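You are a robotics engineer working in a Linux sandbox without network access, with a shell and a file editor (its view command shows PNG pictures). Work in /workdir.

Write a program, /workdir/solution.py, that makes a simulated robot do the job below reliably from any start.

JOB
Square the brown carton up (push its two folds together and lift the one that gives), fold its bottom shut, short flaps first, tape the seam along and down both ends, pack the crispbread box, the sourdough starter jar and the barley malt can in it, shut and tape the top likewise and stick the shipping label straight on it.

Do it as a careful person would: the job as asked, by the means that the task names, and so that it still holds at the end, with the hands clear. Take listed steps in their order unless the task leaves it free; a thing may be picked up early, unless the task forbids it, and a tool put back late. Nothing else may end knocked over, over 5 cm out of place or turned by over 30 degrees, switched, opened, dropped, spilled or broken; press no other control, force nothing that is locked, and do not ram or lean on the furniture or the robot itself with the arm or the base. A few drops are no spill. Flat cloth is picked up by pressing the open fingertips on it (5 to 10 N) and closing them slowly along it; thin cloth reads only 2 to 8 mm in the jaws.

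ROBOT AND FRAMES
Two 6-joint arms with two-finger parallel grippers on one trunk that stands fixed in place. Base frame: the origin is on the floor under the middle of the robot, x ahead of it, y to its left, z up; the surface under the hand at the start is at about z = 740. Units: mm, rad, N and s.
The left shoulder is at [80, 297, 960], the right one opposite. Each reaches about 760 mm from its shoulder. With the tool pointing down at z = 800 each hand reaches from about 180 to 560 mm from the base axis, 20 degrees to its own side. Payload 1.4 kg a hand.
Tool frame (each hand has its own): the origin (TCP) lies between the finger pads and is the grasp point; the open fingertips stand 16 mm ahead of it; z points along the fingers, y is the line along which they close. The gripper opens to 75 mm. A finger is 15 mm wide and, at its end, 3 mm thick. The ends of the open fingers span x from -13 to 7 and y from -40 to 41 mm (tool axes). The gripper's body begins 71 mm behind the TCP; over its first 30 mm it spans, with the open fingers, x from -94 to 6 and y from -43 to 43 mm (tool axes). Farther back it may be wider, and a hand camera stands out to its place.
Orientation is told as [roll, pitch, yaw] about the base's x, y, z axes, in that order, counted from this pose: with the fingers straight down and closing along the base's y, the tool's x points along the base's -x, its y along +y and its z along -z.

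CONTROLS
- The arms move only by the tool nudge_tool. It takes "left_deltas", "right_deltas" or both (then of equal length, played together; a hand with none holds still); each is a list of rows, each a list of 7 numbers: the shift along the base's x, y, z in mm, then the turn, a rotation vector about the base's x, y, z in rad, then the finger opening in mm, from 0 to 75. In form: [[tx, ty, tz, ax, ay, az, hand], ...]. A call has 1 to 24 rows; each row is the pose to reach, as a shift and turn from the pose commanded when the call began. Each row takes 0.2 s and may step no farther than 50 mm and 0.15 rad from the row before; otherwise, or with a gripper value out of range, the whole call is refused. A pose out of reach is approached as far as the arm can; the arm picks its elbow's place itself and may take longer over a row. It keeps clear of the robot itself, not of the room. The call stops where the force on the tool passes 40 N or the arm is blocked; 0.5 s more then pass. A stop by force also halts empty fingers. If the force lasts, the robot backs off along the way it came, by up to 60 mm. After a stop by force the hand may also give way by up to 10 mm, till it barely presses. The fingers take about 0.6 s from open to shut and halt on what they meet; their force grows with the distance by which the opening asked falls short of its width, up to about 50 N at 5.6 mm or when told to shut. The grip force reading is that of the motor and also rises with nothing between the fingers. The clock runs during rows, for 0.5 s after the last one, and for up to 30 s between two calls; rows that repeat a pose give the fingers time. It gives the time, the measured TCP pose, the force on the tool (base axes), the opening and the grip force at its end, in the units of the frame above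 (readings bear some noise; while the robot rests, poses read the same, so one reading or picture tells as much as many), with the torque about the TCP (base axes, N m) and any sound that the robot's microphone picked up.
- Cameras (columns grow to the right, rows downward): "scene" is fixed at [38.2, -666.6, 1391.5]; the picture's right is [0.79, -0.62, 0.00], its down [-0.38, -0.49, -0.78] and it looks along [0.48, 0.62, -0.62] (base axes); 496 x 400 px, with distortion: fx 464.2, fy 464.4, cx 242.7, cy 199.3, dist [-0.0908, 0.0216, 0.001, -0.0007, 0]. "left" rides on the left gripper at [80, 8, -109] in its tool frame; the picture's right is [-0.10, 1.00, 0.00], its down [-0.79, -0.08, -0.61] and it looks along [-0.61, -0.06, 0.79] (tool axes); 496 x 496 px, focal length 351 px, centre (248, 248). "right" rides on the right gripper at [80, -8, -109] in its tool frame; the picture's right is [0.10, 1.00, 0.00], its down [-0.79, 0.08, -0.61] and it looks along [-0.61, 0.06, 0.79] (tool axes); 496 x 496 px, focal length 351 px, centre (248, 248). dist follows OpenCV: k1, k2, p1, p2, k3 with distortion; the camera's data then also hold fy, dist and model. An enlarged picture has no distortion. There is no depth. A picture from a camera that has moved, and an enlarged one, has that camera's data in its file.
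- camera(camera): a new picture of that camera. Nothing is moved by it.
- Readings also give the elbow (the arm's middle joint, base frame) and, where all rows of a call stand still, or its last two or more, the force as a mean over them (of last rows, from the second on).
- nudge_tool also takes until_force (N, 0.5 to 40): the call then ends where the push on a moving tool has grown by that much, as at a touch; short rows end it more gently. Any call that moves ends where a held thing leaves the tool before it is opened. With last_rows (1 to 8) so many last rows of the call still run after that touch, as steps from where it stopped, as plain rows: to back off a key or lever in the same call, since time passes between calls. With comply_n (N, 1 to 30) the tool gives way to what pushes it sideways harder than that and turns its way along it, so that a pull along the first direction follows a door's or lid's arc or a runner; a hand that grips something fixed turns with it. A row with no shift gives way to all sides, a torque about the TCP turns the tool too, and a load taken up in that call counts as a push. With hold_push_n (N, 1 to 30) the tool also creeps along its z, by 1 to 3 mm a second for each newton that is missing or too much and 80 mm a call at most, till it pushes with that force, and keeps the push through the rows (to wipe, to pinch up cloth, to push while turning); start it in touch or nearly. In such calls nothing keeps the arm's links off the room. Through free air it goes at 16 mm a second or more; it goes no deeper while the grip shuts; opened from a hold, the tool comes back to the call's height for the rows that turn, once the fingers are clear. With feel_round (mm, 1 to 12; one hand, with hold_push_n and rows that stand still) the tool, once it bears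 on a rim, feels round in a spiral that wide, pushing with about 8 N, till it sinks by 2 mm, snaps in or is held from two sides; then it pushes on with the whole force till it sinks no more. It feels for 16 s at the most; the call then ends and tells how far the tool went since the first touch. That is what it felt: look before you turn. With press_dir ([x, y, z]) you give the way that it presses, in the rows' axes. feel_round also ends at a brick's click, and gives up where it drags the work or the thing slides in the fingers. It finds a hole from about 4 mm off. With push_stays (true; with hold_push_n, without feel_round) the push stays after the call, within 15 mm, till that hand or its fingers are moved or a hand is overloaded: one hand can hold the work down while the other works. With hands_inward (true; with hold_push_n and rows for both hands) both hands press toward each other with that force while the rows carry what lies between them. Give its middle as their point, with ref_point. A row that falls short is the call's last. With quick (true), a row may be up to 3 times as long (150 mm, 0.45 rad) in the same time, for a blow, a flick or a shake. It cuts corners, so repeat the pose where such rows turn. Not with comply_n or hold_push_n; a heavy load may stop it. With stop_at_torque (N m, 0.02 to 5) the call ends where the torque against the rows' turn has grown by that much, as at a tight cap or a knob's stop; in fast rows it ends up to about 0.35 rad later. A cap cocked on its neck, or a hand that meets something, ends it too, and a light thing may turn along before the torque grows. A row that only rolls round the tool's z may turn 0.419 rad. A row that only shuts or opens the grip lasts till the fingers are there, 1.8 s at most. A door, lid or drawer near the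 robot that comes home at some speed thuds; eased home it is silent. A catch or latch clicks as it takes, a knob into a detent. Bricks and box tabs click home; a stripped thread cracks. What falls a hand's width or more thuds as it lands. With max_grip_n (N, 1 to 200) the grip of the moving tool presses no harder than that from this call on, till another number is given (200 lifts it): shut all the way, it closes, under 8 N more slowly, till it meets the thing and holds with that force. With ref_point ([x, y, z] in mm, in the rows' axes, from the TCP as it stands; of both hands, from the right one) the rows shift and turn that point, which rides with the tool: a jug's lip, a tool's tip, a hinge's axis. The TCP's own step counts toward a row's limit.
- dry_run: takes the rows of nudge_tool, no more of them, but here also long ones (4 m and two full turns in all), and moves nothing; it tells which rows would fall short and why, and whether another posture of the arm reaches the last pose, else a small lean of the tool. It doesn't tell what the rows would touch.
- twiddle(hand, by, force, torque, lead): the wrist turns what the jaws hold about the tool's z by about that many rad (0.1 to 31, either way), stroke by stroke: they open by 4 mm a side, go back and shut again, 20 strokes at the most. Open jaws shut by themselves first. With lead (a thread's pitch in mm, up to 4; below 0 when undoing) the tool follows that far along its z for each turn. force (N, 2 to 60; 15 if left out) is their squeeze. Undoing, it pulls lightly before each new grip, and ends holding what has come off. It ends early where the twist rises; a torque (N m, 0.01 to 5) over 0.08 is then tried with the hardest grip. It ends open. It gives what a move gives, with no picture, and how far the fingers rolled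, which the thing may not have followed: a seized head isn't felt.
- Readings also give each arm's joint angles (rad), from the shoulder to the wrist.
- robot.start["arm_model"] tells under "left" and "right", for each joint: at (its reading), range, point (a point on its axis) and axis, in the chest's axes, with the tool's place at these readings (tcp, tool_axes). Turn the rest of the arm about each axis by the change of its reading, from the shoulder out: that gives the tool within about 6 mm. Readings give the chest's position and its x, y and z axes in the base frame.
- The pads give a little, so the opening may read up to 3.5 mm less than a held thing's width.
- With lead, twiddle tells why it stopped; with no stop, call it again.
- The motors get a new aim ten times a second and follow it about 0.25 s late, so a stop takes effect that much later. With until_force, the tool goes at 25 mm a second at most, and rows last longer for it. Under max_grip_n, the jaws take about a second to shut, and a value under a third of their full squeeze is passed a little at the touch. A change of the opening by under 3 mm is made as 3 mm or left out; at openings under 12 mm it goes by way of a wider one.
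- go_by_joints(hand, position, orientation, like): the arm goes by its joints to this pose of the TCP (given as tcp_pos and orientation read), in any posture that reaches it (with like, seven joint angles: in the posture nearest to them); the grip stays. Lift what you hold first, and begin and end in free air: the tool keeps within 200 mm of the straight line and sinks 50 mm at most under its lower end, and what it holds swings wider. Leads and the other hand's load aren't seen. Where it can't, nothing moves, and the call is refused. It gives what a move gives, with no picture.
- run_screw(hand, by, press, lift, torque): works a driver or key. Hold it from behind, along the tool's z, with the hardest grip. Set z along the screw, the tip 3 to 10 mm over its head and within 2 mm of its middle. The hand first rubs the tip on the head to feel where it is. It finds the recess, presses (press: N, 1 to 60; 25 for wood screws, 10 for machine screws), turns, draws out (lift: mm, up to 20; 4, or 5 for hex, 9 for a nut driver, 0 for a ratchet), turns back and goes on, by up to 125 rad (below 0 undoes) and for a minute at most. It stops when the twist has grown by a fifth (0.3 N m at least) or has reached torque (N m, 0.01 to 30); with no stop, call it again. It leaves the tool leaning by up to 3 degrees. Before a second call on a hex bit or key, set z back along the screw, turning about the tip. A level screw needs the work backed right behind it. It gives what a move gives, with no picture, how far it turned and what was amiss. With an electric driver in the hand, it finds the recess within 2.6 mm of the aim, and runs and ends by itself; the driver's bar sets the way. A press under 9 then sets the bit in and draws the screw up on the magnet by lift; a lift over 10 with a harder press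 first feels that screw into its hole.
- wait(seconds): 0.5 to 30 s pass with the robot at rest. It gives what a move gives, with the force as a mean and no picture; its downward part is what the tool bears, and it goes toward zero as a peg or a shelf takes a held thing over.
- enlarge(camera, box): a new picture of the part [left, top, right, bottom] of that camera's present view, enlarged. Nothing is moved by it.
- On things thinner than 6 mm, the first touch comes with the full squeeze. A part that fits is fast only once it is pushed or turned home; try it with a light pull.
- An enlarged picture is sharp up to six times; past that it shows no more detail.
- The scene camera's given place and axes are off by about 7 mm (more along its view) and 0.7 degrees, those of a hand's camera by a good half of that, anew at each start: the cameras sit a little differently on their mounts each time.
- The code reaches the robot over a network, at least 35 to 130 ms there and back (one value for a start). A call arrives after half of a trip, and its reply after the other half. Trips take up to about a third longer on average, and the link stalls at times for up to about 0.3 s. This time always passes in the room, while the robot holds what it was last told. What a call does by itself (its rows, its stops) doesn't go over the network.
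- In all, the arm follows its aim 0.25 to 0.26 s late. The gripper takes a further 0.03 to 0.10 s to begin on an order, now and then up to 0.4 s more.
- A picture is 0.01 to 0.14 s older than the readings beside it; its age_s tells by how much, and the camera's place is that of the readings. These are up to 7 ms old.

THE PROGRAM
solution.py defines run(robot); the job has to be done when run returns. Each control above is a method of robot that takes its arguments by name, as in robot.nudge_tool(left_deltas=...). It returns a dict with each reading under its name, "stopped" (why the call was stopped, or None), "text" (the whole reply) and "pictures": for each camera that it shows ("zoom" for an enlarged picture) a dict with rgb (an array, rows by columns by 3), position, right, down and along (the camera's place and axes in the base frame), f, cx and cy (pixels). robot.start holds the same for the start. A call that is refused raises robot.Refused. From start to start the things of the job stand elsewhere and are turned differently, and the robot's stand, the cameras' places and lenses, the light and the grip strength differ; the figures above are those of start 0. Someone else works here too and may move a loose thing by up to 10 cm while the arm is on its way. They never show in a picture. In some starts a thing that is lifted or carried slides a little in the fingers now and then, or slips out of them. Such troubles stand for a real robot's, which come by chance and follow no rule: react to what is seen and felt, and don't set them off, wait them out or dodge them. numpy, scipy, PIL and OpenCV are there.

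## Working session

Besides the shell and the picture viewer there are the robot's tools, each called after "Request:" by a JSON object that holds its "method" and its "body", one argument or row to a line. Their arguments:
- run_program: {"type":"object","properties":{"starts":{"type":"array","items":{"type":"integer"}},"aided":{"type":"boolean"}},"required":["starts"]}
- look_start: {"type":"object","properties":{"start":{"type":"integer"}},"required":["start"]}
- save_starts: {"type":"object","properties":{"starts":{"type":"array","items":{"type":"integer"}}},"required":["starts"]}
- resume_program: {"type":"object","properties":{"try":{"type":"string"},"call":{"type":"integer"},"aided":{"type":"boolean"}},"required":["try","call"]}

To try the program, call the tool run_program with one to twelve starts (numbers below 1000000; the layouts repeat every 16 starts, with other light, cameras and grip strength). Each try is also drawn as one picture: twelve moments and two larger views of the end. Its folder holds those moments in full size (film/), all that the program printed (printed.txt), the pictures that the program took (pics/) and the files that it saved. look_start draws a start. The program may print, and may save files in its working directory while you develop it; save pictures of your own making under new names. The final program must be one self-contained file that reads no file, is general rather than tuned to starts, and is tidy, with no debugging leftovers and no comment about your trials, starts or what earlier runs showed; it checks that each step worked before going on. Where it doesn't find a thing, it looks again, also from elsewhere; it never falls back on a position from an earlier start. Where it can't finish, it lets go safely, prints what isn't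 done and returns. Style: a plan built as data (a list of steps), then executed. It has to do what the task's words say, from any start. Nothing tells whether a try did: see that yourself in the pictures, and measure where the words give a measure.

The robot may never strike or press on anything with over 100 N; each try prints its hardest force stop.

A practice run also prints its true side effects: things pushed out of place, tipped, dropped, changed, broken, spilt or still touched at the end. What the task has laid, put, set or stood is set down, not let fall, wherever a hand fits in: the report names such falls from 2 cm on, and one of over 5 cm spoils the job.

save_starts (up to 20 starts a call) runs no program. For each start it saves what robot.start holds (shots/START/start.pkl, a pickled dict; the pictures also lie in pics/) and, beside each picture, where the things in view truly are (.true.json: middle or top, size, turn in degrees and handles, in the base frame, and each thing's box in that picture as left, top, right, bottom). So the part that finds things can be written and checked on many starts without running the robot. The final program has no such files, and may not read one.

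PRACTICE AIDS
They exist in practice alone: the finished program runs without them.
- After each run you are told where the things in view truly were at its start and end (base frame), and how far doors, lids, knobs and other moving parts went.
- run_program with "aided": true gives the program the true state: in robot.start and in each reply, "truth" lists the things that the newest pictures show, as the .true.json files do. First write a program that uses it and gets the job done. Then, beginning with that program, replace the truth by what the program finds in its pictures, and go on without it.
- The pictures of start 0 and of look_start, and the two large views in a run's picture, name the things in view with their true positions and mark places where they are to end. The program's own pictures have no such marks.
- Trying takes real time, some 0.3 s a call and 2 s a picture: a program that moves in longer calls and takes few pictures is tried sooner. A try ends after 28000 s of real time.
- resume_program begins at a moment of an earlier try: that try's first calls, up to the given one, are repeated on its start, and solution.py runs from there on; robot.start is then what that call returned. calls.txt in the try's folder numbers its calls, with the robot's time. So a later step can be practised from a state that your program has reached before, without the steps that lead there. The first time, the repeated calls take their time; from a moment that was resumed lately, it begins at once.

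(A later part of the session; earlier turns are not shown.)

Request:
{"method": "run_program", "body": {
  "starts": [0,1,2,3],
  "aided": true
}}

```text
start 0: the program ran to its end; ended at 578 s after 294 calls; force stops 0; side effects: crispbread box was let fall 3 cm into its place; picture: runs/083_start0/film.png
truly, at the start (base frame, mm): brown carton middle [512.0, 151.0, 742.0], turned -87.0 degrees; crispbread box middle [314.0, 205.0, 773.0], turned -85.0 degrees; brown carton inside top [468.0, 148.0, 818.0], turned -87.0 degrees; sourdough starter jar middle [312.0, -244.0, 776.0], turned -141.0 degrees; barley malt can middle [451.0, -431.0, 775.0], turned -88.0 degrees; shipping label middle [594.0, 367.0, 815.0], turned -102.0 degrees; brown carton left bottom flap middle [426.0, 182.0, 748.0], turned to 0.0 degrees (shut 90.0, open 0.0); brown carton front bottom flap middle [423.0, 146.0, 742.0], turned to 0.0 degrees (shut 90.0, open 0.0); brown carton right bottom flap middle [436.0, -38.0, 744.0], turned to -0.0 degrees (shut 90.0, open 0.0); brown carton back bottom flap middle [431.0, -3.0, 751.0], turned to 0.0 degrees (shut 90.0, open 0.0); brown carton left wall middle [510.0, 186.0, 748.0], turned to 2.0 degrees (shut 90.0, open 0.0); brown carton right wall middle [521.0, -34.0, 744.0], turned to 2.0 degrees (shut 90.0, open 0.0); brown carton back wall middle [519.0, 1.0, 751.0], turned to 178.0 degrees (shut 90.0, open 0.0); brown carton left top flap middle [595.0, 190.0, 748.0], turned to 0.0 degrees (shut 90.0, open 0.0); label feeder middle [619.0, 362.0, 777.0], turned -102.0 degrees; brown carton right top flap middle [606.0, -30.0, 744.0], turned to -0.0 degrees (shut 90.0, open 0.0)
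truly, at the end (base frame, mm): brown carton middle [406.0, 102.0, 792.0], turned 31.0 degrees; crispbread box middle [422.0, 305.0, 795.0], turned 173.0 degrees; sourdough starter jar middle [489.0, 114.0, 783.0], turned -36.0 degrees; barley malt can middle [504.0, 45.0, 782.0], turned 4.0 degrees; shipping label middle [594.0, 367.0, 815.0], turned -102.0 degrees; brown carton front top flap middle [406.0, 102.0, 881.0], turned to -0.6 degrees (shut 90.0, open 0.0); brown carton right top flap middle [543.0, 96.0, 877.0], turned to -0.1 degrees (shut 90.0, open 0.0); brown carton right wall middle [543.0, 96.0, 792.0], turned to 88.5 degrees (shut 90.0, open 0.0); label feeder middle [619.0, 362.0, 777.0], turned -102.0 degrees; brown carton back top flap middle [490.0, -28.0, 881.0], turned to -1.5 degrees (shut 90.0, open 0.0); brown carton left top flap middle [353.0, -21.0, 877.0], turned to 1.0 degrees (shut 90.0, open 0.0); brown carton back wall middle [490.0, -27.0, 792.0], turned to 91.5 degrees (shut 90.0, open 0.0); brown carton back bottom flap middle [470.0, 5.0, 742.0], turned to 90.2 degrees (shut 90.0, open 0.0); brown carton left wall middle [353.0, -21.0, 792.0], turned to 88.5 degrees (shut 90.0, open 0.0); red tape gun middle [567.0, -293.0, 769.0], turned 9.0 degrees; carton leaflet middle [787.0, 45.0, 873.0], turned -95.0 degrees
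truly, parts that move: brown carton left bottom flap turns from 90 (shut) to 0 (open) degrees: 0 at the start, 0 to 172 on the way, 89.9 at the end; brown carton front bottom flap turns from 90 (shut) to 0 (open) degrees: 0 at the start, -1.5 to 90.4 on the way, 90.3 at the end; brown carton right bottom flap turns from 90 (shut) to 0 (open) degrees: -0 at the start, -0 to 172 on the way, 89.9 at the end; brown carton back bottom flap turns from 90 (shut) to 0 (open) degrees: 0 at the start, -1.5 to 90.4 on the way, 90.2 at the end; brown carton left wall turns from 90 (shut) to 0 (open) degrees: 2 at the start, 2 to 123.7 on the way, 88.5 at the end; brown carton right wall turns from 90 (shut) to 0 (open) degrees: 2 at the start, 2 to 123.7 on the way, 88.5 at the end; brown carton back wall turns from 90 (shut) to 0 (open) degrees: 178 at the start, 56.3 to 178 on the way, 91.5 at the end; brown carton left top flap turns from 90 (shut) to 0 (open) degrees: 0 at the start, 0 to 1.4 on the way, 1 at the end

start 1: the program ran to its end; ended at 371 s after 201 calls; force stops 0; side effects: pk carton back bottom is still touched; pk gun is still touched; picture: runs/083_start1/film.png
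truly, at the start (base frame, mm): brown carton middle [461.0, 143.0, 742.0], turned -115.0 degrees; crispbread box middle [357.0, 364.0, 773.0], turned -40.0 degrees; brown carton inside top [420.0, 162.0, 818.0], turned -115.0 degrees; sourdough starter jar middle [366.0, -210.0, 776.0], turned 36.0 degrees; barley malt can middle [324.0, -418.0, 775.0], turned -119.0 degrees; shipping label middle [573.0, 384.0, 815.0], turned -74.0 degrees; brown carton left bottom flap middle [398.0, 211.0, 748.0], turned to 0.0 degrees (shut 90.0, open 0.0); brown carton front bottom flap middle [380.0, 180.0, 742.0], turned to 0.0 degrees (shut 90.0, open 0.0); brown carton right bottom flap middle [306.0, 11.0, 744.0], turned to -0.0 degrees (shut 90.0, open 0.0); brown carton back bottom flap middle [317.0, 44.0, 751.0], turned to 0.0 degrees (shut 90.0, open 0.0); brown carton right wall middle [383.0, -25.0, 744.0], turned to 2.0 degrees (shut 90.0, open 0.0); brown carton back wall middle [398.0, 7.0, 751.0], turned to 178.0 degrees (shut 90.0, open 0.0); brown carton left wall middle [475.0, 175.0, 748.0], turned to 2.0 degrees (shut 90.0, open 0.0); brown carton back top flap middle [479.0, -30.0, 751.0], turned to 0.0 degrees (shut 90.0, open 0.0); brown carton left top flap middle [552.0, 139.0, 748.0], turned to 0.0 degrees (shut 90.0, open 0.0); brown carton front top flap middle [541.0, 106.0, 742.0], turned to 0.0 degrees (shut 90.0, open 0.0)
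truly, at the end (base frame, mm): brown carton middle [424.0, 48.0, 866.0], turned -146.0 degrees; crispbread box middle [357.0, 364.0, 773.0], turned -40.0 degrees; brown carton inside top [467.0, -15.0, 911.0], turned -146.0 degrees; sourdough starter jar middle [432.0, -419.0, 776.0], turned 34.0 degrees; barley malt can middle [324.0, -418.0, 775.0], turned -119.0 degrees; shipping label middle [573.0, 384.0, 815.0], turned -74.0 degrees; brown carton back bottom flap middle [483.0, -51.0, 917.0], turned to 89.4 degrees (shut 90.0, open 0.0); brown carton back wall middle [505.0, -82.0, 866.0], turned to 92.6 degrees (shut 90.0, open 0.0); red tape gun middle [301.0, -135.0, 1034.0], turned 29.0 degrees; brown carton right bottom flap middle [404.0, -60.0, 913.0], turned to 89.7 degrees (shut 90.0, open 0.0); brown carton left bottom flap middle [524.0, 26.0, 913.0], turned to 89.6 degrees (shut 90.0, open 0.0); brown carton right wall middle [372.0, -80.0, 866.0], turned to 87.4 degrees (shut 90.0, open 0.0); brown carton front bottom flap middle [424.0, 47.0, 955.0], turned to 1.4 degrees (shut 90.0, open 0.0); brown carton back top flap middle [504.0, -81.0, 778.0], turned to 2.1 degrees (shut 90.0, open 0.0); brown carton left wall middle [557.0, 46.0, 866.0], turned to 87.4 degrees (shut 90.0, open 0.0); brown carton right top flap middle [372.0, -80.0, 781.0], turned to -0.0 degrees (shut 90.0, open 0.0)
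truly, parts that move: brown carton left bottom flap turns from 90 (shut) to 0 (open) degrees: 0 at the start, 0 to 159 on the way, 89.6 at the end; brown carton front bottom flap turns from 90 (shut) to 0 (open) degrees: 0 at the start, -1.5 to 6.1 on the way, 1.4 at the end; brown carton right bottom flap turns from 90 (shut) to 0 (open) degrees: -0 at the start, -0 to 152.7 on the way, 89.7 at the end; brown carton back bottom flap turns from 90 (shut) to 0 (open) degrees: 0 at the start, -1.5 to 91.2 on the way, 89.4 at the end; brown carton right wall turns from 90 (shut) to 0 (open) degrees: 2 at the start, 2 to 120.9 on the way, 87.4 at the end; brown carton back wall turns from 90 (shut) to 0 (open) degrees: 178 at the start, 59.1 to 178 on the way, 92.6 at the end; brown carton left wall turns from 90 (shut) to 0 (open) degrees: 2 at the start, 2 to 120.9 on the way, 87.4 at the end; brown carton back top flap turns from 90 (shut) to 0 (open) degrees: 0 at the start, 0 to 8.1 on the way, 2.1 at the end

start 2: the program ran to its end; ended at 786 s after 390 calls; force stops 0; side effects: pk gun is still touched; pk carton back top is still touched; pk gun does not stay where it was left; picture: runs/083_start2/film.png
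truly, at the start (base frame, mm): brown carton middle [482.0, 56.0, 742.0], turned -100.0 degrees; crispbread box middle [320.0, 155.0, 773.0], turned -69.0 degrees; brown carton inside top [438.0, 64.0, 818.0], turned -100.0 degrees; sourdough starter jar middle [389.0, -239.0, 776.0], turned 128.0 degrees; barley malt can middle [314.0, -437.0, 775.0], turned -77.0 degrees; shipping label middle [560.0, 319.0, 815.0], turned -61.0 degrees; brown carton left bottom flap middle [404.0, 105.0, 748.0], turned to 0.0 degrees (shut 90.0, open 0.0); brown carton front bottom flap middle [395.0, 71.0, 742.0], turned to 0.0 degrees (shut 90.0, open 0.0); brown carton left wall middle [488.0, 91.0, 748.0], turned to 2.0 degrees (shut 90.0, open 0.0); brown carton back bottom flap middle [370.0, -77.0, 751.0], turned to 0.0 degrees (shut 90.0, open 0.0); brown carton right bottom flap middle [368.0, -112.0, 744.0], turned to -0.0 degrees (shut 90.0, open 0.0); brown carton left top flap middle [572.0, 77.0, 748.0], turned to 0.0 degrees (shut 90.0, open 0.0); brown carton back wall middle [457.0, -92.0, 751.0], turned to 178.0 degrees (shut 90.0, open 0.0); brown carton front top flap middle [570.0, 41.0, 742.0], turned to 0.0 degrees (shut 90.0, open 0.0); brown carton right wall middle [451.0, -126.0, 744.0], turned to 2.0 degrees (shut 90.0, open 0.0); label feeder middle [582.0, 332.0, 777.0], turned -61.0 degrees
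truly, at the end (base frame, mm): brown carton middle [325.0, 46.0, 792.0], turned 61.0 degrees; crispbread box middle [392.0, 15.0, 776.0], turned -34.0 degrees; brown carton inside top [392.0, 9.0, 748.0], turned 61.0 degrees; sourdough starter jar middle [393.0, 97.0, 783.0], turned 122.0 degrees; barley malt can middle [447.0, 56.0, 782.0], turned 42.0 degrees; shipping label middle [560.0, 319.0, 815.0], turned -61.0 degrees; brown carton back top flap middle [447.0, -24.0, 879.0], turned to 20.2 degrees (shut 90.0, open 0.0); red tape gun middle [264.0, 85.0, 907.0], turned 50.0 degrees; brown carton back wall middle [458.0, -31.0, 792.0], turned to 89.4 degrees (shut 90.0, open 0.0); brown carton right top flap middle [428.0, 73.0, 846.0], turned to 80.0 degrees (shut 90.0, open 0.0); brown carton front top flap middle [326.0, 46.0, 881.0], turned to 1.1 degrees (shut 90.0, open 0.0); brown carton left top flap middle [356.0, -57.0, 841.0], turned to 87.4 degrees (shut 90.0, open 0.0); brown carton back bottom flap middle [425.0, -12.0, 742.0], turned to 90.0 degrees (shut 90.0, open 0.0); brown carton right wall middle [447.0, 105.0, 792.0], turned to 90.6 degrees (shut 90.0, open 0.0); brown carton right bottom flap middle [428.0, 72.0, 745.0], turned to 89.7 degrees (shut 90.0, open 0.0); brown carton left wall middle [337.0, -90.0, 792.0], turned to 90.6 degrees (shut 90.0, open 0.0)
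truly, parts that move: brown carton left bottom flap turns from 90 (shut) to 0 (open) degrees: 0 at the start, 0 to 167.9 on the way, 89.7 at the end; brown carton front bottom flap turns from 90 (shut) to 0 (open) degrees: 0 at the start, -1.5 to 90.4 on the way, 90 at the end; brown carton left wall turns from 90 (shut) to 0 (open) degrees: 2 at the start, 2 to 120.2 on the way, 90.6 at the end; brown carton back bottom flap turns from 90 (shut) to 0 (open) degrees: 0 at the start, -1.5 to 90.4 on the way, 90 at the end; brown carton right bottom flap turns from 90 (shut) to 0 (open) degrees: -0 at the start, -0 to 166.8 on the way, 89.7 at the end; brown carton left top flap turns from 90 (shut) to 0 (open) degrees: 0 at the start, 0 to 165.2 on the way, 87.4 at the end; brown carton back wall turns from 90 (shut) to 0 (open) degrees: 178 at the start, 59.8 to 178 on the way, 89.4 at the end; brown carton front top flap turns from 90 (shut) to 0 (open) degrees: 0 at the start, -3.5 to 11 on the way, 1.1 at the end

start 3: the program ran to its end; ended at 383 s after 204 calls; force stops 0; side effects: pk carton back bottom is still touched; pk gun is still touched; picture: runs/083_start3/film.png
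truly, at the start (base frame, mm): brown carton middle [447.0, 54.0, 742.0], turned -78.0 degrees; crispbread box middle [525.0, 353.0, 773.0], turned 63.0 degrees; brown carton inside top [404.0, 44.0, 818.0], turned -78.0 degrees; sourdough starter jar middle [387.0, -283.0, 776.0], turned -125.0 degrees; barley malt can middle [420.0, -404.0, 775.0], turned -34.0 degrees; shipping label middle [682.0, 290.0, 815.0], turned -84.0 degrees; brown carton left bottom flap middle [357.0, 70.0, 748.0], turned to 0.0 degrees (shut 90.0, open 0.0); brown carton front bottom flap middle [361.0, 34.0, 742.0], turned to 0.0 degrees (shut 90.0, open 0.0); brown carton left wall middle [440.0, 88.0, 748.0], turned to 2.0 degrees (shut 90.0, open 0.0); brown carton back bottom flap middle [393.0, -112.0, 751.0], turned to 0.0 degrees (shut 90.0, open 0.0); brown carton right bottom flap middle [404.0, -145.0, 744.0], turned to -0.0 degrees (shut 90.0, open 0.0); brown carton left top flap middle [523.0, 106.0, 748.0], turned to 0.0 degrees (shut 90.0, open 0.0); brown carton back wall middle [480.0, -93.0, 751.0], turned to 178.0 degrees (shut 90.0, open 0.0); brown carton right wall middle [487.0, -127.0, 744.0], turned to 2.0 degrees (shut 90.0, open 0.0); brown carton front top flap middle [534.0, 73.0, 742.0], turned to 0.0 degrees (shut 90.0, open 0.0); brown carton back top flap middle [566.0, -74.0, 751.0], turned to 0.0 degrees (shut 90.0, open 0.0)
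truly, at the end (base frame, mm): brown carton middle [423.0, 35.0, 866.0], turned -146.0 degrees; crispbread box middle [525.0, 353.0, 773.0], turned 63.0 degrees; brown carton inside top [466.0, -28.0, 911.0], turned -146.0 degrees; sourdough starter jar middle [344.0, -325.0, 776.0], turned -119.0 degrees; barley malt can middle [420.0, -404.0, 775.0], turned -34.0 degrees; shipping label middle [682.0, 290.0, 815.0], turned -84.0 degrees; brown carton back bottom flap middle [482.0, -64.0, 916.0], turned to 90.4 degrees (shut 90.0, open 0.0); brown carton back wall middle [504.0, -95.0, 866.0], turned to 92.3 degrees (shut 90.0, open 0.0); red tape gun middle [295.0, -134.0, 1036.0], turned 28.0 degrees; brown carton right bottom flap middle [403.0, -72.0, 910.0], turned to 94.4 degrees (shut 90.0, open 0.0); brown carton left bottom flap middle [524.0, 12.0, 912.0], turned to 91.3 degrees (shut 90.0, open 0.0); brown carton right wall middle [370.0, -93.0, 866.0], turned to 87.7 degrees (shut 90.0, open 0.0); brown carton front bottom flap middle [423.0, 36.0, 955.0], turned to -1.0 degrees (shut 90.0, open 0.0); brown carton left wall middle [556.0, 32.0, 866.0], turned to 87.7 degrees (shut 90.0, open 0.0); brown carton back top flap middle [501.0, -92.0, 777.0], turned to 6.6 degrees (shut 90.0, open 0.0); brown carton right top flap middle [370.0, -92.0, 781.0], turned to -0.0 degrees (shut 90.0, open 0.0)
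truly, parts that move: brown carton left bottom flap turns from 90 (shut) to 0 (open) degrees: 0 at the start, 0 to 172 on the way, 91.3 at the end; brown carton front bottom flap turns from 90 (shut) to 0 (open) degrees: 0 at the start, -1.4 to 5.1 on the way, -1 at the end; brown carton left wall turns from 90 (shut) to 0 (open) degrees: 2 at the start, 2 to 122 on the way, 87.7 at the end; brown carton back bottom flap turns from 90 (shut) to 0 (open) degrees: 0 at the start, -0.8 to 90.9 on the way, 90.4 at the end; brown carton right bottom flap turns from 90 (shut) to 0 (open) degrees: -0 at the start, -0 to 172 on the way, 94.4 at the end; brown carton left top flap turns from 90 (shut) to 0 (open) degrees: 0 at the start, 0 to 1.4 on the way, 1.1 at the end; brown carton back wall turns from 90 (shut) to 0 (open) degrees: 178 at the start, 58 to 178 on the way, 92.3 at the end; brown carton right wall turns from 90 (shut) to 0 (open) degrees: 2 at the start, 2 to 122 on the way, 87.7 at the end
```

```bash
cd /workdir; for r in $(ls runs | tail -4); do echo "## $r"; grep -E "^==|Trouble|Error" runs/$r/log.txt | tail -3; done
```

```text
## 083_start0
== step 15 after call 285 clock 560.8 real 1149 pack the crispbread
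    raise Trouble(reply['stopped'].split(';')[0])
<run_path>.Trouble: stopped in row 7 (left hand): the held thing left the tool
## 083_start1
== step 9 after call 159 clock 292.1 real 552 tape the bottom
    raise Trouble('the arms cannot go that way')
<run_path>.Trouble: the arms cannot go that way
## 083_start2
== step 18 after call 359 clock 719.7 real 1462 tape the top
    raise Trouble(reply['stopped'].split(';')[0])
<run_path>.Trouble: stopped in row 2 (right hand): the arm was blocked (hand on something outside)
## 083_start3
== step 9 after call 161 clock 296.8 real 553 tape the bottom
    raise Trouble('the arms cannot go that way')
<run_path>.Trouble: the arms cannot go that way
```

```bash
cd /workdir && cat > dev/sum <<'E'
#!/bin/bash
# sum RUN : steps, sights and messages only
f=$(ls -d /workdir/runs/$1* | head -1)/log.txt
grep -E "^==| see | in (left|right) |>>|!!|Trouble|Error|TROUBLE" $f | sed -E 's/ flaps \[\[.*\]\]//; s/^== step ([0-9]+) after call ([0-9]+) clock ([0-9]+)\.[0-9] real ([0-9]+)/==\1 c\2 t\3 r\4/; s/\.[0-9]([] ])/\1/g; s/ tilt 0//; s/ see / /; s/fold [0-9]+ \| err/err/' | awk -v a=${2:-0} -v b=${3:-99} '/^==/{n=substr($1,3)+0} n>=a&&n<=b' | cut -c1-${W:-170}
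E
chmod +x dev/sum; dev/sum 083_start0
```

```text
==0 c0 t0 r0 find the things
==1 c29 t34 r90 clear a place for the carton
[32] sourdough starter jar [312 -245 776] yaw -0 | err [0 -1 0] yaw -141 m=0.87 moved 1
[41] sourdough starter jar [286 -432 776] yaw 0 | err [0 -3 0] yaw -141 m=1.00 moved 5
[44] crispbread box [313 203 773] yaw 95 | err [-0 -1 0] yaw -85 m=0.76 moved 4
[53] crispbread box [320 377 773] yaw -164 | err [-2 -2 0] yaw 15 m=0.99 moved 1
==2 c53 t87 r163 lay the carton ready
[57] carton [512 76 746] yaw -86 err [-2 0 -0] 0.2deg fold 2  m=0.99 moved 1
[62] carton [512 75 746] yaw -86 err [-2 -0 -0] 0.2deg fold 2  m=1.00 moved 1
[71] carton [454 30 746] yaw -89 err [-2 -0 -0] 0.4deg fold 2  m=1.00 moved 5
==3 c71 t113 r209 square the carton up
[76] carton [454 30 746] yaw -89 err [-2 -0 -0] 0.4deg fold 2  m=0.98 moved 0
[90] carton [455 76 818] yaw -87 err [-2 0 0] 0.5deg fold 84  m=0.86 moved 29
==4 c90 t158 r293 stand it bottom up
[96] carton [455 75 818] yaw -87 err [-2 -0 0] 0.6deg fold 84  m=0.84 moved 1
[103] carton [438 1 865] yaw -81 err [-1 0 -0] 0.6deg fold 80  m=0.78 moved 17
==5 c103 t190 r341 fold the short bottom flaps
[108] carton [438 1 865] yaw -81 err [-1 -0 -0] 0.5deg fold 80  m=0.64 moved 0
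[115] carton [440 4 865] yaw -84 err [-0 0 -0] 0.5deg fold 87 lb=96 rb=96 m=0.85 moved 4
==6 c115 t214 r391 turn it for the tape gun
[120] carton [440 4 865] yaw -85 err [-1 0 -0] 0.3deg fold 87 lb=96 rb=96 m=0.97 moved 0
[126] carton [449 34 865] yaw -147 err [-1 0 -0] 0.6deg fold 87 lb=91 rb=90 m=0.94 moved 0
==7 c126 t240 r434 fold the long bottom flaps
[131] carton [449 33 865] yaw -147 err [-1 0 -0] 0.6deg fold 87 lb=91 rb=90 m=0.94 moved 0
[144] carton [452 32 865] yaw -149 err [-1 1 -0] 0.4deg fold 89 bb=53 fb=50 lb=91 rb=90 m=0.93 moved 4
==8 c144 t273 r502 fetch the tape gun
[149] tape gun [566 -293 769] yaw 10 | err [2 -0 0] yaw 10 m=0.78 moved 2
[154] in right tape gun [567 -294 797] yaw 10 | err [-0 1 1] yaw 10 my tilt 0 grip at [-101 -18 0] change [1 0 -1] [0 1 0] m=0.69 doubt [1 1 0] gap 21.8
[162] in right tape gun [494 -134 1063] yaw 3 | err [7 4 -5] yaw 0 tilt 90 my tilt 91 grip at [-110 -18 1] change [-4 0 9] [0 2 0] m=0.81 doubt [2 1 0] gap 21.8
==9 c167 t315 r598 tape the bottom
[171] carton [452 31 865] yaw -149 err [-1 0 -0] 0.6deg fold 89 bb=53 fb=50 lb=91 rb=90 m=0.93 moved 1
[173] in left tape gun [638 137 1108] yaw -133 | err [-0 0 -1] yaw -126 tilt 87 my tilt 88 grip at [-41 -18 -3] change [-8 0 2] [0 -1 -0] m=0.88 doubt [2 1 0] gap 21.8
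  [179] >> heard: rip
  [180] >> heard: rip
  [182] >> heard: rip
  [183] >> heard: rip, rip
  [190] >> heard: rip, rip, rip
  [191] >> heard: rip
  [199] >> heard: rip
  [200] >> heard: snap
==10 c204 t389 r797 put the tape gun back
[209] in left tape gun [489 -136 1064] yaw -1 | err [0 1 -4] yaw 0 tilt 90 my tilt 89 grip at [-43 -18 -0] change [2 -0 -1] [-0 -1 -0] m=0.68 doubt [2 2 0] gap 21.8
[220] in right tape gun [562 -292 800] yaw 10 | err [-1 1 1] yaw 10 tilt 1 my tilt 1 grip at [-98 -18 -1] change [3 0 -4] [-0 1 -0] m=0.61 doubt [1 1 0] gap 21.8
[227] tape gun [568 -292 769] yaw 9 | err [1 0 0] yaw 9 m=0.81 moved 2
==11 c227 t431 r903 stand the carton upright
[232] carton [451 32 865] yaw -149 err [-1 -0 -0] 0.0deg fold 88 bb=90 fb=90 lb=91 rb=91 m=0.95 moved 1
[239] carton [432 0 792] yaw 0 err [-1 -0 0] 0.5deg fold 88 bb=90 fb=90 lb=90 rb=90? m=0.87 moved 22
==12 c239 t458 r960 turn it for packing
[244] carton [431 1 792] yaw -0 err [-2 0 0] 0.5deg fold 88 bb=90? fb=90 lb=90 rb=90 m=0.81 moved 1
[251] carton [447 34 792] yaw 31 err [-1 0 0] 0.4deg fold 88 bb=90 fb=90 lb=90 rb=90? m=0.91 moved 2
==13 c251 t487 r1010 pack the jar
[256] sourdough starter jar [286 -431 776] yaw -75 | err [-0 -2 0] yaw -141 m=0.96 moved 1
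[265] carton [447 33 792] yaw 31 err [-2 -0 0] 0.4deg fold 88 bb=90 fb=90 lb=90? rb=90 m=0.90 moved 1
==14 c270 t529 r1090 pack the can
[274] barley malt can [452 -432 775] yaw -60 | err [1 -1 0] yaw -88 m=0.80 moved 2
[280] carton [444 39 792] yaw 31 err [-2 -0 0] 0.3deg fold 88 bb=90 fb=90 lb=90? rb=90 m=0.91 moved 6
==15 c285 t560 r1149 pack the crispbread
[289] crispbread box [319 378 773] yaw 15 | err [-3 -0 0] yaw 15 m=0.89 moved 2
  [294] >> stopped in row 7 (left hand): the held thing left the tool; the commanded pose is now the measured one
    raise Trouble(reply['stopped'].split(';')[0])
<run_path>.Trouble: stopped in row 7 (left hand): the held thing left the tool
```

```bash
cd /workdir && grep -A14 "step 15" runs/083_start0/log.txt | cut -c1-170; dev/sum 083_start1 5 8; grep -A12 "step 7 " runs/083_start1/log.txt | cut -c1-170; dev/sum 083_start3 4 7;  grep -A12 "step 7 " runs/083_start3/log.txt | cut -c1-170
```

```text
== step 15 after call 285 clock 560.8 real 1149 pack the crispbread
[289] see crispbread box [319.7 378.7 773.0] yaw 15.4 | err [-3.3 -0.3 0.0] yaw 15.0 tilt 0 m=0.89 moved 2
[290]  l tip=[293.0 371.4 775.1] e=[-1.8 -0.5 -0.3] eR=[0.2 0.3 0.2] F=[0.1 -1.5 2.6] gap=75.0
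[291]  l tip=[295.2 371.3 775.2] e=[0.3 -0.6 -0.3] eR=[0.2 0.1 -0.2] F=[-3.3 -1.7 0.6] gap=75.0
[292]  l tip=[296.9 371.2 775.6] e=[1.8 -0.6 0.1] eR=[0.1 -0.3 -0.4] F=[-3.6 -1.6 -0.4] gap=47.0
[293]  l tip=[295.6 371.3 805.5] e=[0.6 -0.4 0.0] eR=[-0.0 -0.2 -0.3] F=[-0.1 -1.7 -5.2] gap=47.0
  [294] >> stopped in row 7 (left hand): the held thing left the tool; the commanded pose is now the measured one
[1](bench, **plan[k][2])
         ~~~~~~~~~~^^^^^^^^^^^^^^^^^^^^^
  File "solution.py", line 1907, in pack
    approach(bench, lambda carton: [{**over(carton, OVER_FLAPS, 14), other: Way(ASIDE[other])}])
    ~~~~~~~~^^^^^^^^^^^^^^^^^^^^^^^^^^^^^^^^^^^^^^^^^^^^^^^^^^^^^^^^^^^^^^^^^^^^^^^^^^^^^^^^^^^^
  File "solution.py", line 1467, in approach
    bench.go(stages[0])
    ~~~~~~~~^^^^^^^^^^^
==5 c92 t170 r310 fold the short bottom flaps
[97] carton [440 -0 865] yaw -82 err [2 -0 -0] 0.1deg fold 80  m=0.64 moved 0
[104] carton [439 2 865] yaw -84 err [2 -0 -0] 0.2deg fold 87 lb=86 rb=83 m=0.77 moved 2
==6 c104 t193 r351 turn it for the tape gun
[109] carton [439 1 865] yaw -84 err [2 -1 -0] 0.3deg fold 87 lb=86 rb=83 m=0.89 moved 1
[115] carton [450 32 865] yaw -146 err [0 -1 -0] 0.5deg fold 87 lb=86 rb=83 m=0.89 moved 1
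==7 c115 t219 r396 fold the long bottom flaps
[120] carton [450 33 865] yaw -146 err [0 -1 -0] 0.5deg fold 87 lb=86 rb=83 m=0.91 moved 0
[133] carton [468 -24 865] yaw -145 err [0 -1 -0] 0.3deg fold 89 bb=53 bt=3 lb=87 rb=88 m=0.61 moved 60
==8 c133 t247 r450 fetch the tape gun
[138] tape gun [614 -316 769] yaw -7 | err [1 -2 0] yaw -8 m=0.69 moved 3
[144] in right tape gun [617 -315 799] yaw -7 | err [2 -0 1] yaw -7 my tilt 0 grip at [-106 -18 0] change [-1 0 -0] [-0 0 -0] m=0.70 doubt [1 1 0] gap 21.8
[152] in right tape gun [483 -140 1077] yaw 0 | err [0 -3 0] yaw 1 tilt 90 my tilt 90 grip at [-103 -18 -1] change [1 0 -2] [0 0 0] m=0.79 doubt [1 1 0] gap 21.8
== step 7 after call 115 clock 219.7 real 396 fold the long bottom flaps
[116]  l tip=[381.3 127.5 1011.0] e=[0.5 -2.5 -0.0] eR=[-0.0 0.2 -0.5] F=[-3.8 1.7 -2.2] gap=57.0
[116]  r tip=[361.0 -43.3 1012.7] e=[0.9 -0.3 1.6] eR=[0.1 -0.4 0.3] F=[3.4 3.2 2.0] gap=50.8
[120] see carton [450.6 33.0 865.7] yaw -146.8 fold 87 flaps [[0, 95, 0, 95], [0, 0, 0, 0]] | err [0.2 -1.3 -0.3] 0.5deg fold 87 lb=86 rb=83 m=0.91 moved 0
[123]  l tip=[383.1 98.5 953.8] e=[1.6 -1.4 2.3] eR=[-0.3 -0.3 -0.3] F=[2.2 -3.1 0.7] gap=0.0
[123]  r tip=[445.6 -4.2 925.0] e=[4.6 0.3 4.5] eR=[0.5 -1.3 -0.3] F=[-0.1 0.4 15.4] gap=0.0
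[126]  l tip=[363.1 86.1 856.3] e=[-51.7 39.8 -61.5] eR=[11.0 14.3 -1.3] F=[3.4 -3.8 -0.9] gap=0.0
[126]  r tip=[429.6 -12.3 895.4] e=[-10.5 -7.5 -24.0] eR=[-2.1 3.7 0.5] F=[2.2 2.1 13.2] gap=0.0
[129]  l tip=[391.9 83.7 995.9] e=[0.8 -1.7 0.5] eR=[-0.3 -0.5 -0.4] F=[-0.5 -0.7 -3.6] gap=0.0
[129]  r tip=[468.8 -46.3 994.3] e=[0.8 -0.4 -1.1] eR=[0.0 -0.5 -0.1] F=[-8.1 -1.9 -3.3] gap=0.0
[133] see carton [468.8 -24.0 865.7] yaw -145.7 fold 89 flaps [[64, 95, 53, 95], [0, 0, 0, 0]] | err [0.9 -1.2 -0.3] 0.3deg fold 89 bb=53 bt=3 lb=87 rb=88 m=0.61 moved 60
== step 8 after call 133 clock 247.6 real 450 fetch the tape gun
[135]  r tip=[431.3 -84.1 1010.1] e=[0.3 -0.4 -0.9] eR=[-0.3 -0.1 0.3] F=[-3.9 -2.2 -2.6] gap=60.0
==4 c82 t142 r263 stand it bottom up
[87] carton [455 19 818] yaw -89 err [0 0 0] 0.4deg fold 83  m=0.93 moved 0
[93] carton [447 -1 865] yaw -89 err [0 1 -0] 0.0deg fold 89  m=0.83 moved 7
==5 c93 t168 r305 fold the short bottom flaps
[98] carton [447 -1 865] yaw -89 err [0 1 -0] 0.0deg fold 89  m=0.72 moved 0
[105] carton [446 -0 865] yaw -89 err [1 2 -0] 0.3deg fold 88 lb=90 rb=90 m=0.83 moved 2
==6 c105 t190 r344 turn it for the tape gun
[110] carton [445 -1 865] yaw -89 err [1 1 -0] 0.5deg fold 88 lb=90 rb=90 m=0.96 moved 1
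[116] carton [448 28 865] yaw -147 err [0 1 -0] 0.1deg fold 87 lb=90 rb=90 m=0.88 moved 5
==7 c116 t215 r389 fold the long bottom flaps
[121] carton [448 28 865] yaw -147 err [-0 1 -0] 0.2deg fold 87 lb=90 rb=90 m=0.91 moved 0
[134] carton [466 -28 865] yaw -148 err [0 2 -0] 0.1deg fold 88 bb=53 bt=4 lb=90 rb=91 m=0.59 moved 60
== step 7 after call 116 clock 215.7 real 389 fold the long bottom flaps
[117]  l tip=[381.7 128.2 1010.3] e=[0.8 -1.8 -0.8] eR=[-0.1 0.0 -0.5] F=[-3.6 2.3 -2.4] gap=0.0
[117]  r tip=[362.5 -46.9 1011.2] e=[2.4 -3.7 0.2] eR=[-0.6 -0.1 -0.0] F=[-4.0 -2.4 -2.7] gap=0.0
[121] see carton [448.2 28.5 865.7] yaw -147.5 fold 87 flaps [[0, 95, 0, 95], [0, 0, 0, 0]] | err [-0.2 1.2 -0.3] 0.2deg fold 87 lb=90 rb=90 m=0.91 moved 0
[124]  l tip=[382.1 93.0 954.4] e=[1.9 -2.9 2.8] eR=[-0.5 -0.8 -0.3] F=[3.7 -3.5 0.8] gap=0.0
[124]  r tip=[439.4 -7.0 924.4] e=[1.1 2.1 3.9] eR=[0.7 -0.9 -0.2] F=[-0.5 0.2 15.7] gap=0.0
[127]  l tip=[369.6 77.4 869.1] e=[-43.7 35.9 -49.1] eR=[9.1 11.9 -1.2] F=[1.3 -1.3 1.3] gap=0.0
[127]  r tip=[422.8 -17.8 894.7] e=[-14.5 -8.3 -24.6] eR=[-2.1 4.7 0.5] F=[-1.0 1.7 14.5] gap=0.0
[130]  l tip=[389.5 79.8 995.3] e=[0.1 -1.4 -0.0] eR=[-0.2 -0.0 -0.6] F=[-1.1 -0.2 -4.1] gap=0.0
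[130]  r tip=[464.3 -50.3 995.7] e=[-0.4 0.6 0.3] eR=[0.2 -0.0 -0.1] F=[-6.9 -1.4 -3.0] gap=0.0
[134] see carton [466.2 -28.7 865.7] yaw -148.2 fold 88 flaps [[58, 95, 53, 95], [0, 0, 0, 0]] | err [0.4 2.8 -0.3] 0.1deg fold 88 bb=53 bt=4 lb=90 rb=91 m=0.59 moved 60
== step 8 after call 134 clock 248.2 real 448 fetch the tape gun
[136]  r tip=[427.8 -89.4 1010.8] e=[-0.3 -1.1 -0.2] eR=[-0.5 -0.1 0.2] F=[-1.3 -1.6 -0.1] gap=59.8
```

```bash
cd /workdir && dev/sum 083_start2 4 8;  dev/sum 083_start2 11 18; grep -A22 "step 16 " runs/083_start2/log.txt | cut -c1-170
```

```text
==4 c91 t167 r305 stand it bottom up
[96] carton [458 5 817] yaw -90 err [-0 -1 -0] 0.1deg fold 82  m=0.90 moved 0
[102] carton [445 0 865] yaw -85 err [0 0 -0] 0.2deg fold 84  m=0.82 moved 10
==5 c102 t193 r348 fold the short bottom flaps
[107] carton [445 0 865] yaw -85 err [-0 0 -0] 0.2deg fold 84  m=0.66 moved 0
[114] carton [443 1 865] yaw -85 err [-0 -0 -0] 0.3deg fold 87 lb=94 rb=95 m=0.82 moved 2
==6 c114 t217 r394 turn it for the tape gun
[119] carton [443 1 865] yaw -86 err [0 -0 -0] 0.3deg fold 87 lb=94 rb=95 m=0.95 moved 0
[125] carton [450 30 865] yaw -147 err [-0 -0 -0] 0.0deg fold 87 lb=88 rb=87 m=0.83 moved 3
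==7 c125 t240 r434 fold the long bottom flaps
[130] carton [450 30 865] yaw -147 err [-0 -0 -0] 0.0deg fold 87 lb=88 rb=87 m=0.91 moved 0
[143] carton [455 27 865] yaw -149 err [-0 0 -0] 0.1deg fold 89 bb=53 fb=50 lb=88 rb=88 m=0.94 moved 6
==8 c143 t273 r504 fetch the tape gun
[148] tape gun [615 -423 769] yaw 8 | err [-1 -0 0] yaw 8 m=0.69 moved 1
[155] in right tape gun [615 -426 789] yaw 7 | err [-0 0 -3] yaw 8 tilt 2 my tilt 3 grip at [-103 -18 3] change [2 0 4] [0 2 -0] m=0.72 doubt [1 1 0] gap 21.8
[163] in right tape gun [486 -139 1074] yaw 1 | err [1 -0 -0] yaw -1 tilt 90 my tilt 90 grip at [-103 -18 2] change [-0 0 -0] [-0 0 0] m=0.90 doubt [1 1 0] gap 21.8
==11 c229 t443 r928 stand the carton upright
[234] carton [455 27 865] yaw -149 err [0 -0 -0] 0.1deg fold 89 bb=90 fb=90 lb=90 rb=91 m=0.90 moved 2
[241] carton [427 0 792] yaw 0 err [0 -0 0] 0.3deg fold 89 bb=90 fb=90 lb=90 rb=90? m=0.90 moved 28
==12 c241 t471 r985 turn it for packing
[246] carton [426 -0 792] yaw 0 err [-0 -1 0] 0.4deg fold 89 bb=90? fb=90 lb=90 rb=90 m=0.85 moved 1
[252] carton [449 31 792] yaw 31 err [-0 -0 0] 0.1deg fold 89 bb=90 fb=90 lb=90 rb=90? m=0.93 moved 2
==13 c252 t498 r1032 pack the jar
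[256] sourdough starter jar [292 -329 776] yaw 60 | err [-0 0 0] yaw 127 m=0.53 moved 1
[264] carton [449 31 792] yaw 31 err [-0 -0 0] 0.1deg fold 89 bb=90 fb=90 lb=90? rb=90 m=0.94 moved 0
==14 c269 t536 r1101 pack the can
[273] barley malt can [312 -438 775] yaw -60 | err [-1 -1 0] yaw -77 m=0.80 moved 0
[281] carton [446 37 792] yaw 31 err [-0 -0 0] 0.1deg fold 89 bb=90 fb=90 lb=90? rb=90 m=0.93 moved 7
==15 c286 t572 r1169 pack the crispbread
[290] crispbread box [320 340 773] yaw 9 | err [-0 0 0] yaw 10 m=0.88 moved 1
[297] carton [448 35 792] yaw 31 err [0 0 0] 0.3deg fold 89 bb=90 fb=90 lb=90 rb=90? m=0.85 moved 3
==16 c302 t606 r1236 fold the top flaps
[307] carton [448 34 792] yaw 31 err [0 -0 0] 0.3deg fold 89 bb=90 fb=90? lb=90 rb=90? m=0.91 moved 1
[334] carton [429 79 792] yaw 12 err [0 -0 0] 0.1deg fold 89 bb=90 bt=18 fb=90 lb=90 lt=88 rb=90? rt=84 m=0.74 moved 48
==17 c334 t673 r1370 fetch the tape gun again
[339] tape gun [603 -417 769] yaw 9 | err [-0 -0 0] yaw 9 m=0.70 moved 1
[346] in right tape gun [606 -421 798] yaw 9 | err [-2 0 1] yaw 9 tilt 1 my tilt 1 grip at [-102 -18 1] change [0 0 -1] [0 0 -0] m=0.65 doubt [1 1 0] gap 21.8
[354] in right tape gun [486 -132 1073] yaw 3 | err [0 0 -0] yaw 1 tilt 91 my tilt 91 grip at [-104 -18 1] change [1 0 5] [-0 2 -0] m=0.91 doubt [1 1 0] gap 21.8
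==18 c359 t719 r1462 tape the top
[364] carton [428 78 792] yaw 12 err [-0 -0 0] 0.2deg fold 89 bb=90 bt=18 fb=90 lb=90 lt=88 rb=90? rt=84 m=0.56 moved 1
[366] in left tape gun [636 122 1033] yaw -150 | err [0 -1 -0] yaw -152 tilt 88 my tilt 88 grip at [-48 -18 -0] change [-1 0 1] [-0 -1 0] m=0.89 doubt [1 1 0] gap 21.8
  [369] >> right hand out of reach, approached as far as the arm can: row 2 (row 2: the arm would meet the robot's body; short by 7 mm and 0.017 rad)
  [370] >> right hand out of reach, approached as far as the arm can: row 1 (row 1: the arm would meet the robot's body; short by 24 mm and 0.07 rad)
  [371] >> right hand out of reach, approached as far as the arm can: row 1 (row 1: the arm would meet the robot's body; short by 42 mm and 0.122 rad)
  [378] >> right hand out of reach, approached as far as the arm can: row 1 (row 1: the arm would meet the robot's body; short by 24 mm and 0.07 rad)
  [379] >> right hand out of reach, approached as far as the arm can: row 1 (row 1: the arm would meet the robot's body; short by 6 mm and 0 rad)
  [390] >> stopped in row 2 (right hand): the arm was blocked (hand on something outside); the commanded pose is now the measured one
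    raise Trouble(reply['stopped'].split(';')[0])
<run_path>.Trouble: stopped in row 2 (right hand): the arm was blocked (hand on something outside)
== step 16 after call 302 clock 606.5 real 1236 fold the top flaps
[303]  r tip=[272.0 -274.1 985.9] e=[-2.6 0.5 0.6] eR=[0.3 -0.0 0.1] F=[1.7 2.0 0.9] gap=62.9
[307] see carton [448.3 34.9 792.5] yaw 31.6 fold 90 flaps [[90, 90, 90, 90], [0, 0, 0, 0]] | err [0.0 -0.5 0.5] 0.3deg fold 89 bb=90 fb=90? lb=90 rb=90? m=0.91 moved 1
[308]  l tip=[522.7 96.5 834.7] e=[3.4 -2.4 2.1] eR=[-0.3 -0.8 0.4] F=[-1.5 -2.1 7.3] gap=70.4
[308]  r tip=[385.3 -34.7 821.4] e=[0.6 -0.8 -6.4] eR=[-0.8 -0.3 0.6] F=[1.9 3.1 4.3] gap=63.2
[310]  l tip=[523.1 97.5 836.3] e=[4.5 -1.1 -2.9] eR=[0.7 -1.1 0.5] F=[-2.2 -2.6 15.2] gap=70.4
[311]  r tip=[373.8 -40.9 794.2] e=[4.2 2.2 6.8] eR=[-0.1 -0.9 -0.1] F=[0.6 -0.7 0.5] gap=15.6
[313]  r tip=[386.4 -30.1 937.6] e=[0.9 2.8 3.4] eR=[0.6 -0.2 0.2] F=[0.3 0.6 -1.6] gap=0.0
[316]  l tip=[524.2 101.5 836.6] e=[5.5 2.5 -2.5] eR=[2.2 -1.5 1.1] F=[-4.1 -1.2 14.3] gap=70.0
[316]  r tip=[451.4 -15.9 876.8] e=[7.4 -11.0 1.7] eR=[-2.0 -1.5 -2.2] F=[2.3 -4.9 8.9] gap=0.0
[319]  l tip=[559.1 147.4 918.6] e=[3.6 1.7 4.3] eR=[0.1 -1.4 0.2] F=[-8.4 2.2 -2.1] gap=70.0
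[321]  r tip=[400.2 -39.5 782.6] e=[-39.6 -36.5 -61.4] eR=[-10.4 10.1 -2.1] F=[-5.4 -2.2 0.2] gap=0.0
[322]  l tip=[555.2 147.8 915.2] e=[0.0 2.1 1.0] eR=[0.1 -0.1 -0.1] F=[-4.7 1.0 -0.4] gap=0.0
[327]  l tip=[366.5 81.7 796.8] e=[-44.2 35.5 -48.3] eR=[9.3 10.3 -0.7] F=[3.4 -2.4 0.7] gap=0.0
[327]  r tip=[394.6 -41.2 779.1] e=[-44.8 -38.2 -64.7] eR=[-10.9 11.8 -1.4] F=[-1.5 -0.6 0.8] gap=0.0
[330]  l tip=[388.3 86.2 923.5] e=[1.2 -0.1 1.3] eR=[-0.3 -0.7 -0.2] F=[3.9 -2.5 -0.2] gap=0.0
[330]  r tip=[465.9 -41.5 923.7] e=[-1.4 1.5 1.6] eR=[0.2 -0.1 0.0] F=[-0.6 1.1 -2.4] gap=0.0
[334] see carton [429.2 79.1 792.5] yaw 12.7 fold 89 flaps [[90, 90, 90, 90], [58, 100, 19, 100]] | err [0.2 -0.5 0.5] 0.1deg fold 89 bb=90 bt=18 fb=90 lb=90 lt=88 rb=90?
== step 17 after call 334 clock 673.6 real 1370 fetch the tape gun again
[336]  r tip=[389.8 -70.9 938.8] e=[-0.8 -2.3 1.0] eR=[-0.6 -0.2 -0.1] F=[4.4 2.4 0.1] gap=59.8
[339] see tape gun [603.1 -417.8 769.0] yaw 9.0 | err [-0.9 -0.8 0.0] yaw 9.0 tilt 0 m=0.70 moved 1
[340]  r tip=[511.0 -450.0 759.5] e=[-2.6 0.6 0.0] eR=[-0.2 0.6 -0.4] F=[-5.1 1.2 2.1] gap=59.8
[341]  r tip=[514.4 -448.5 760.8] e=[0.6 1.8 1.1] eR=[0.3 -0.3 0.2] F=[-5.5 2.6 1.6] gap=59.8
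```

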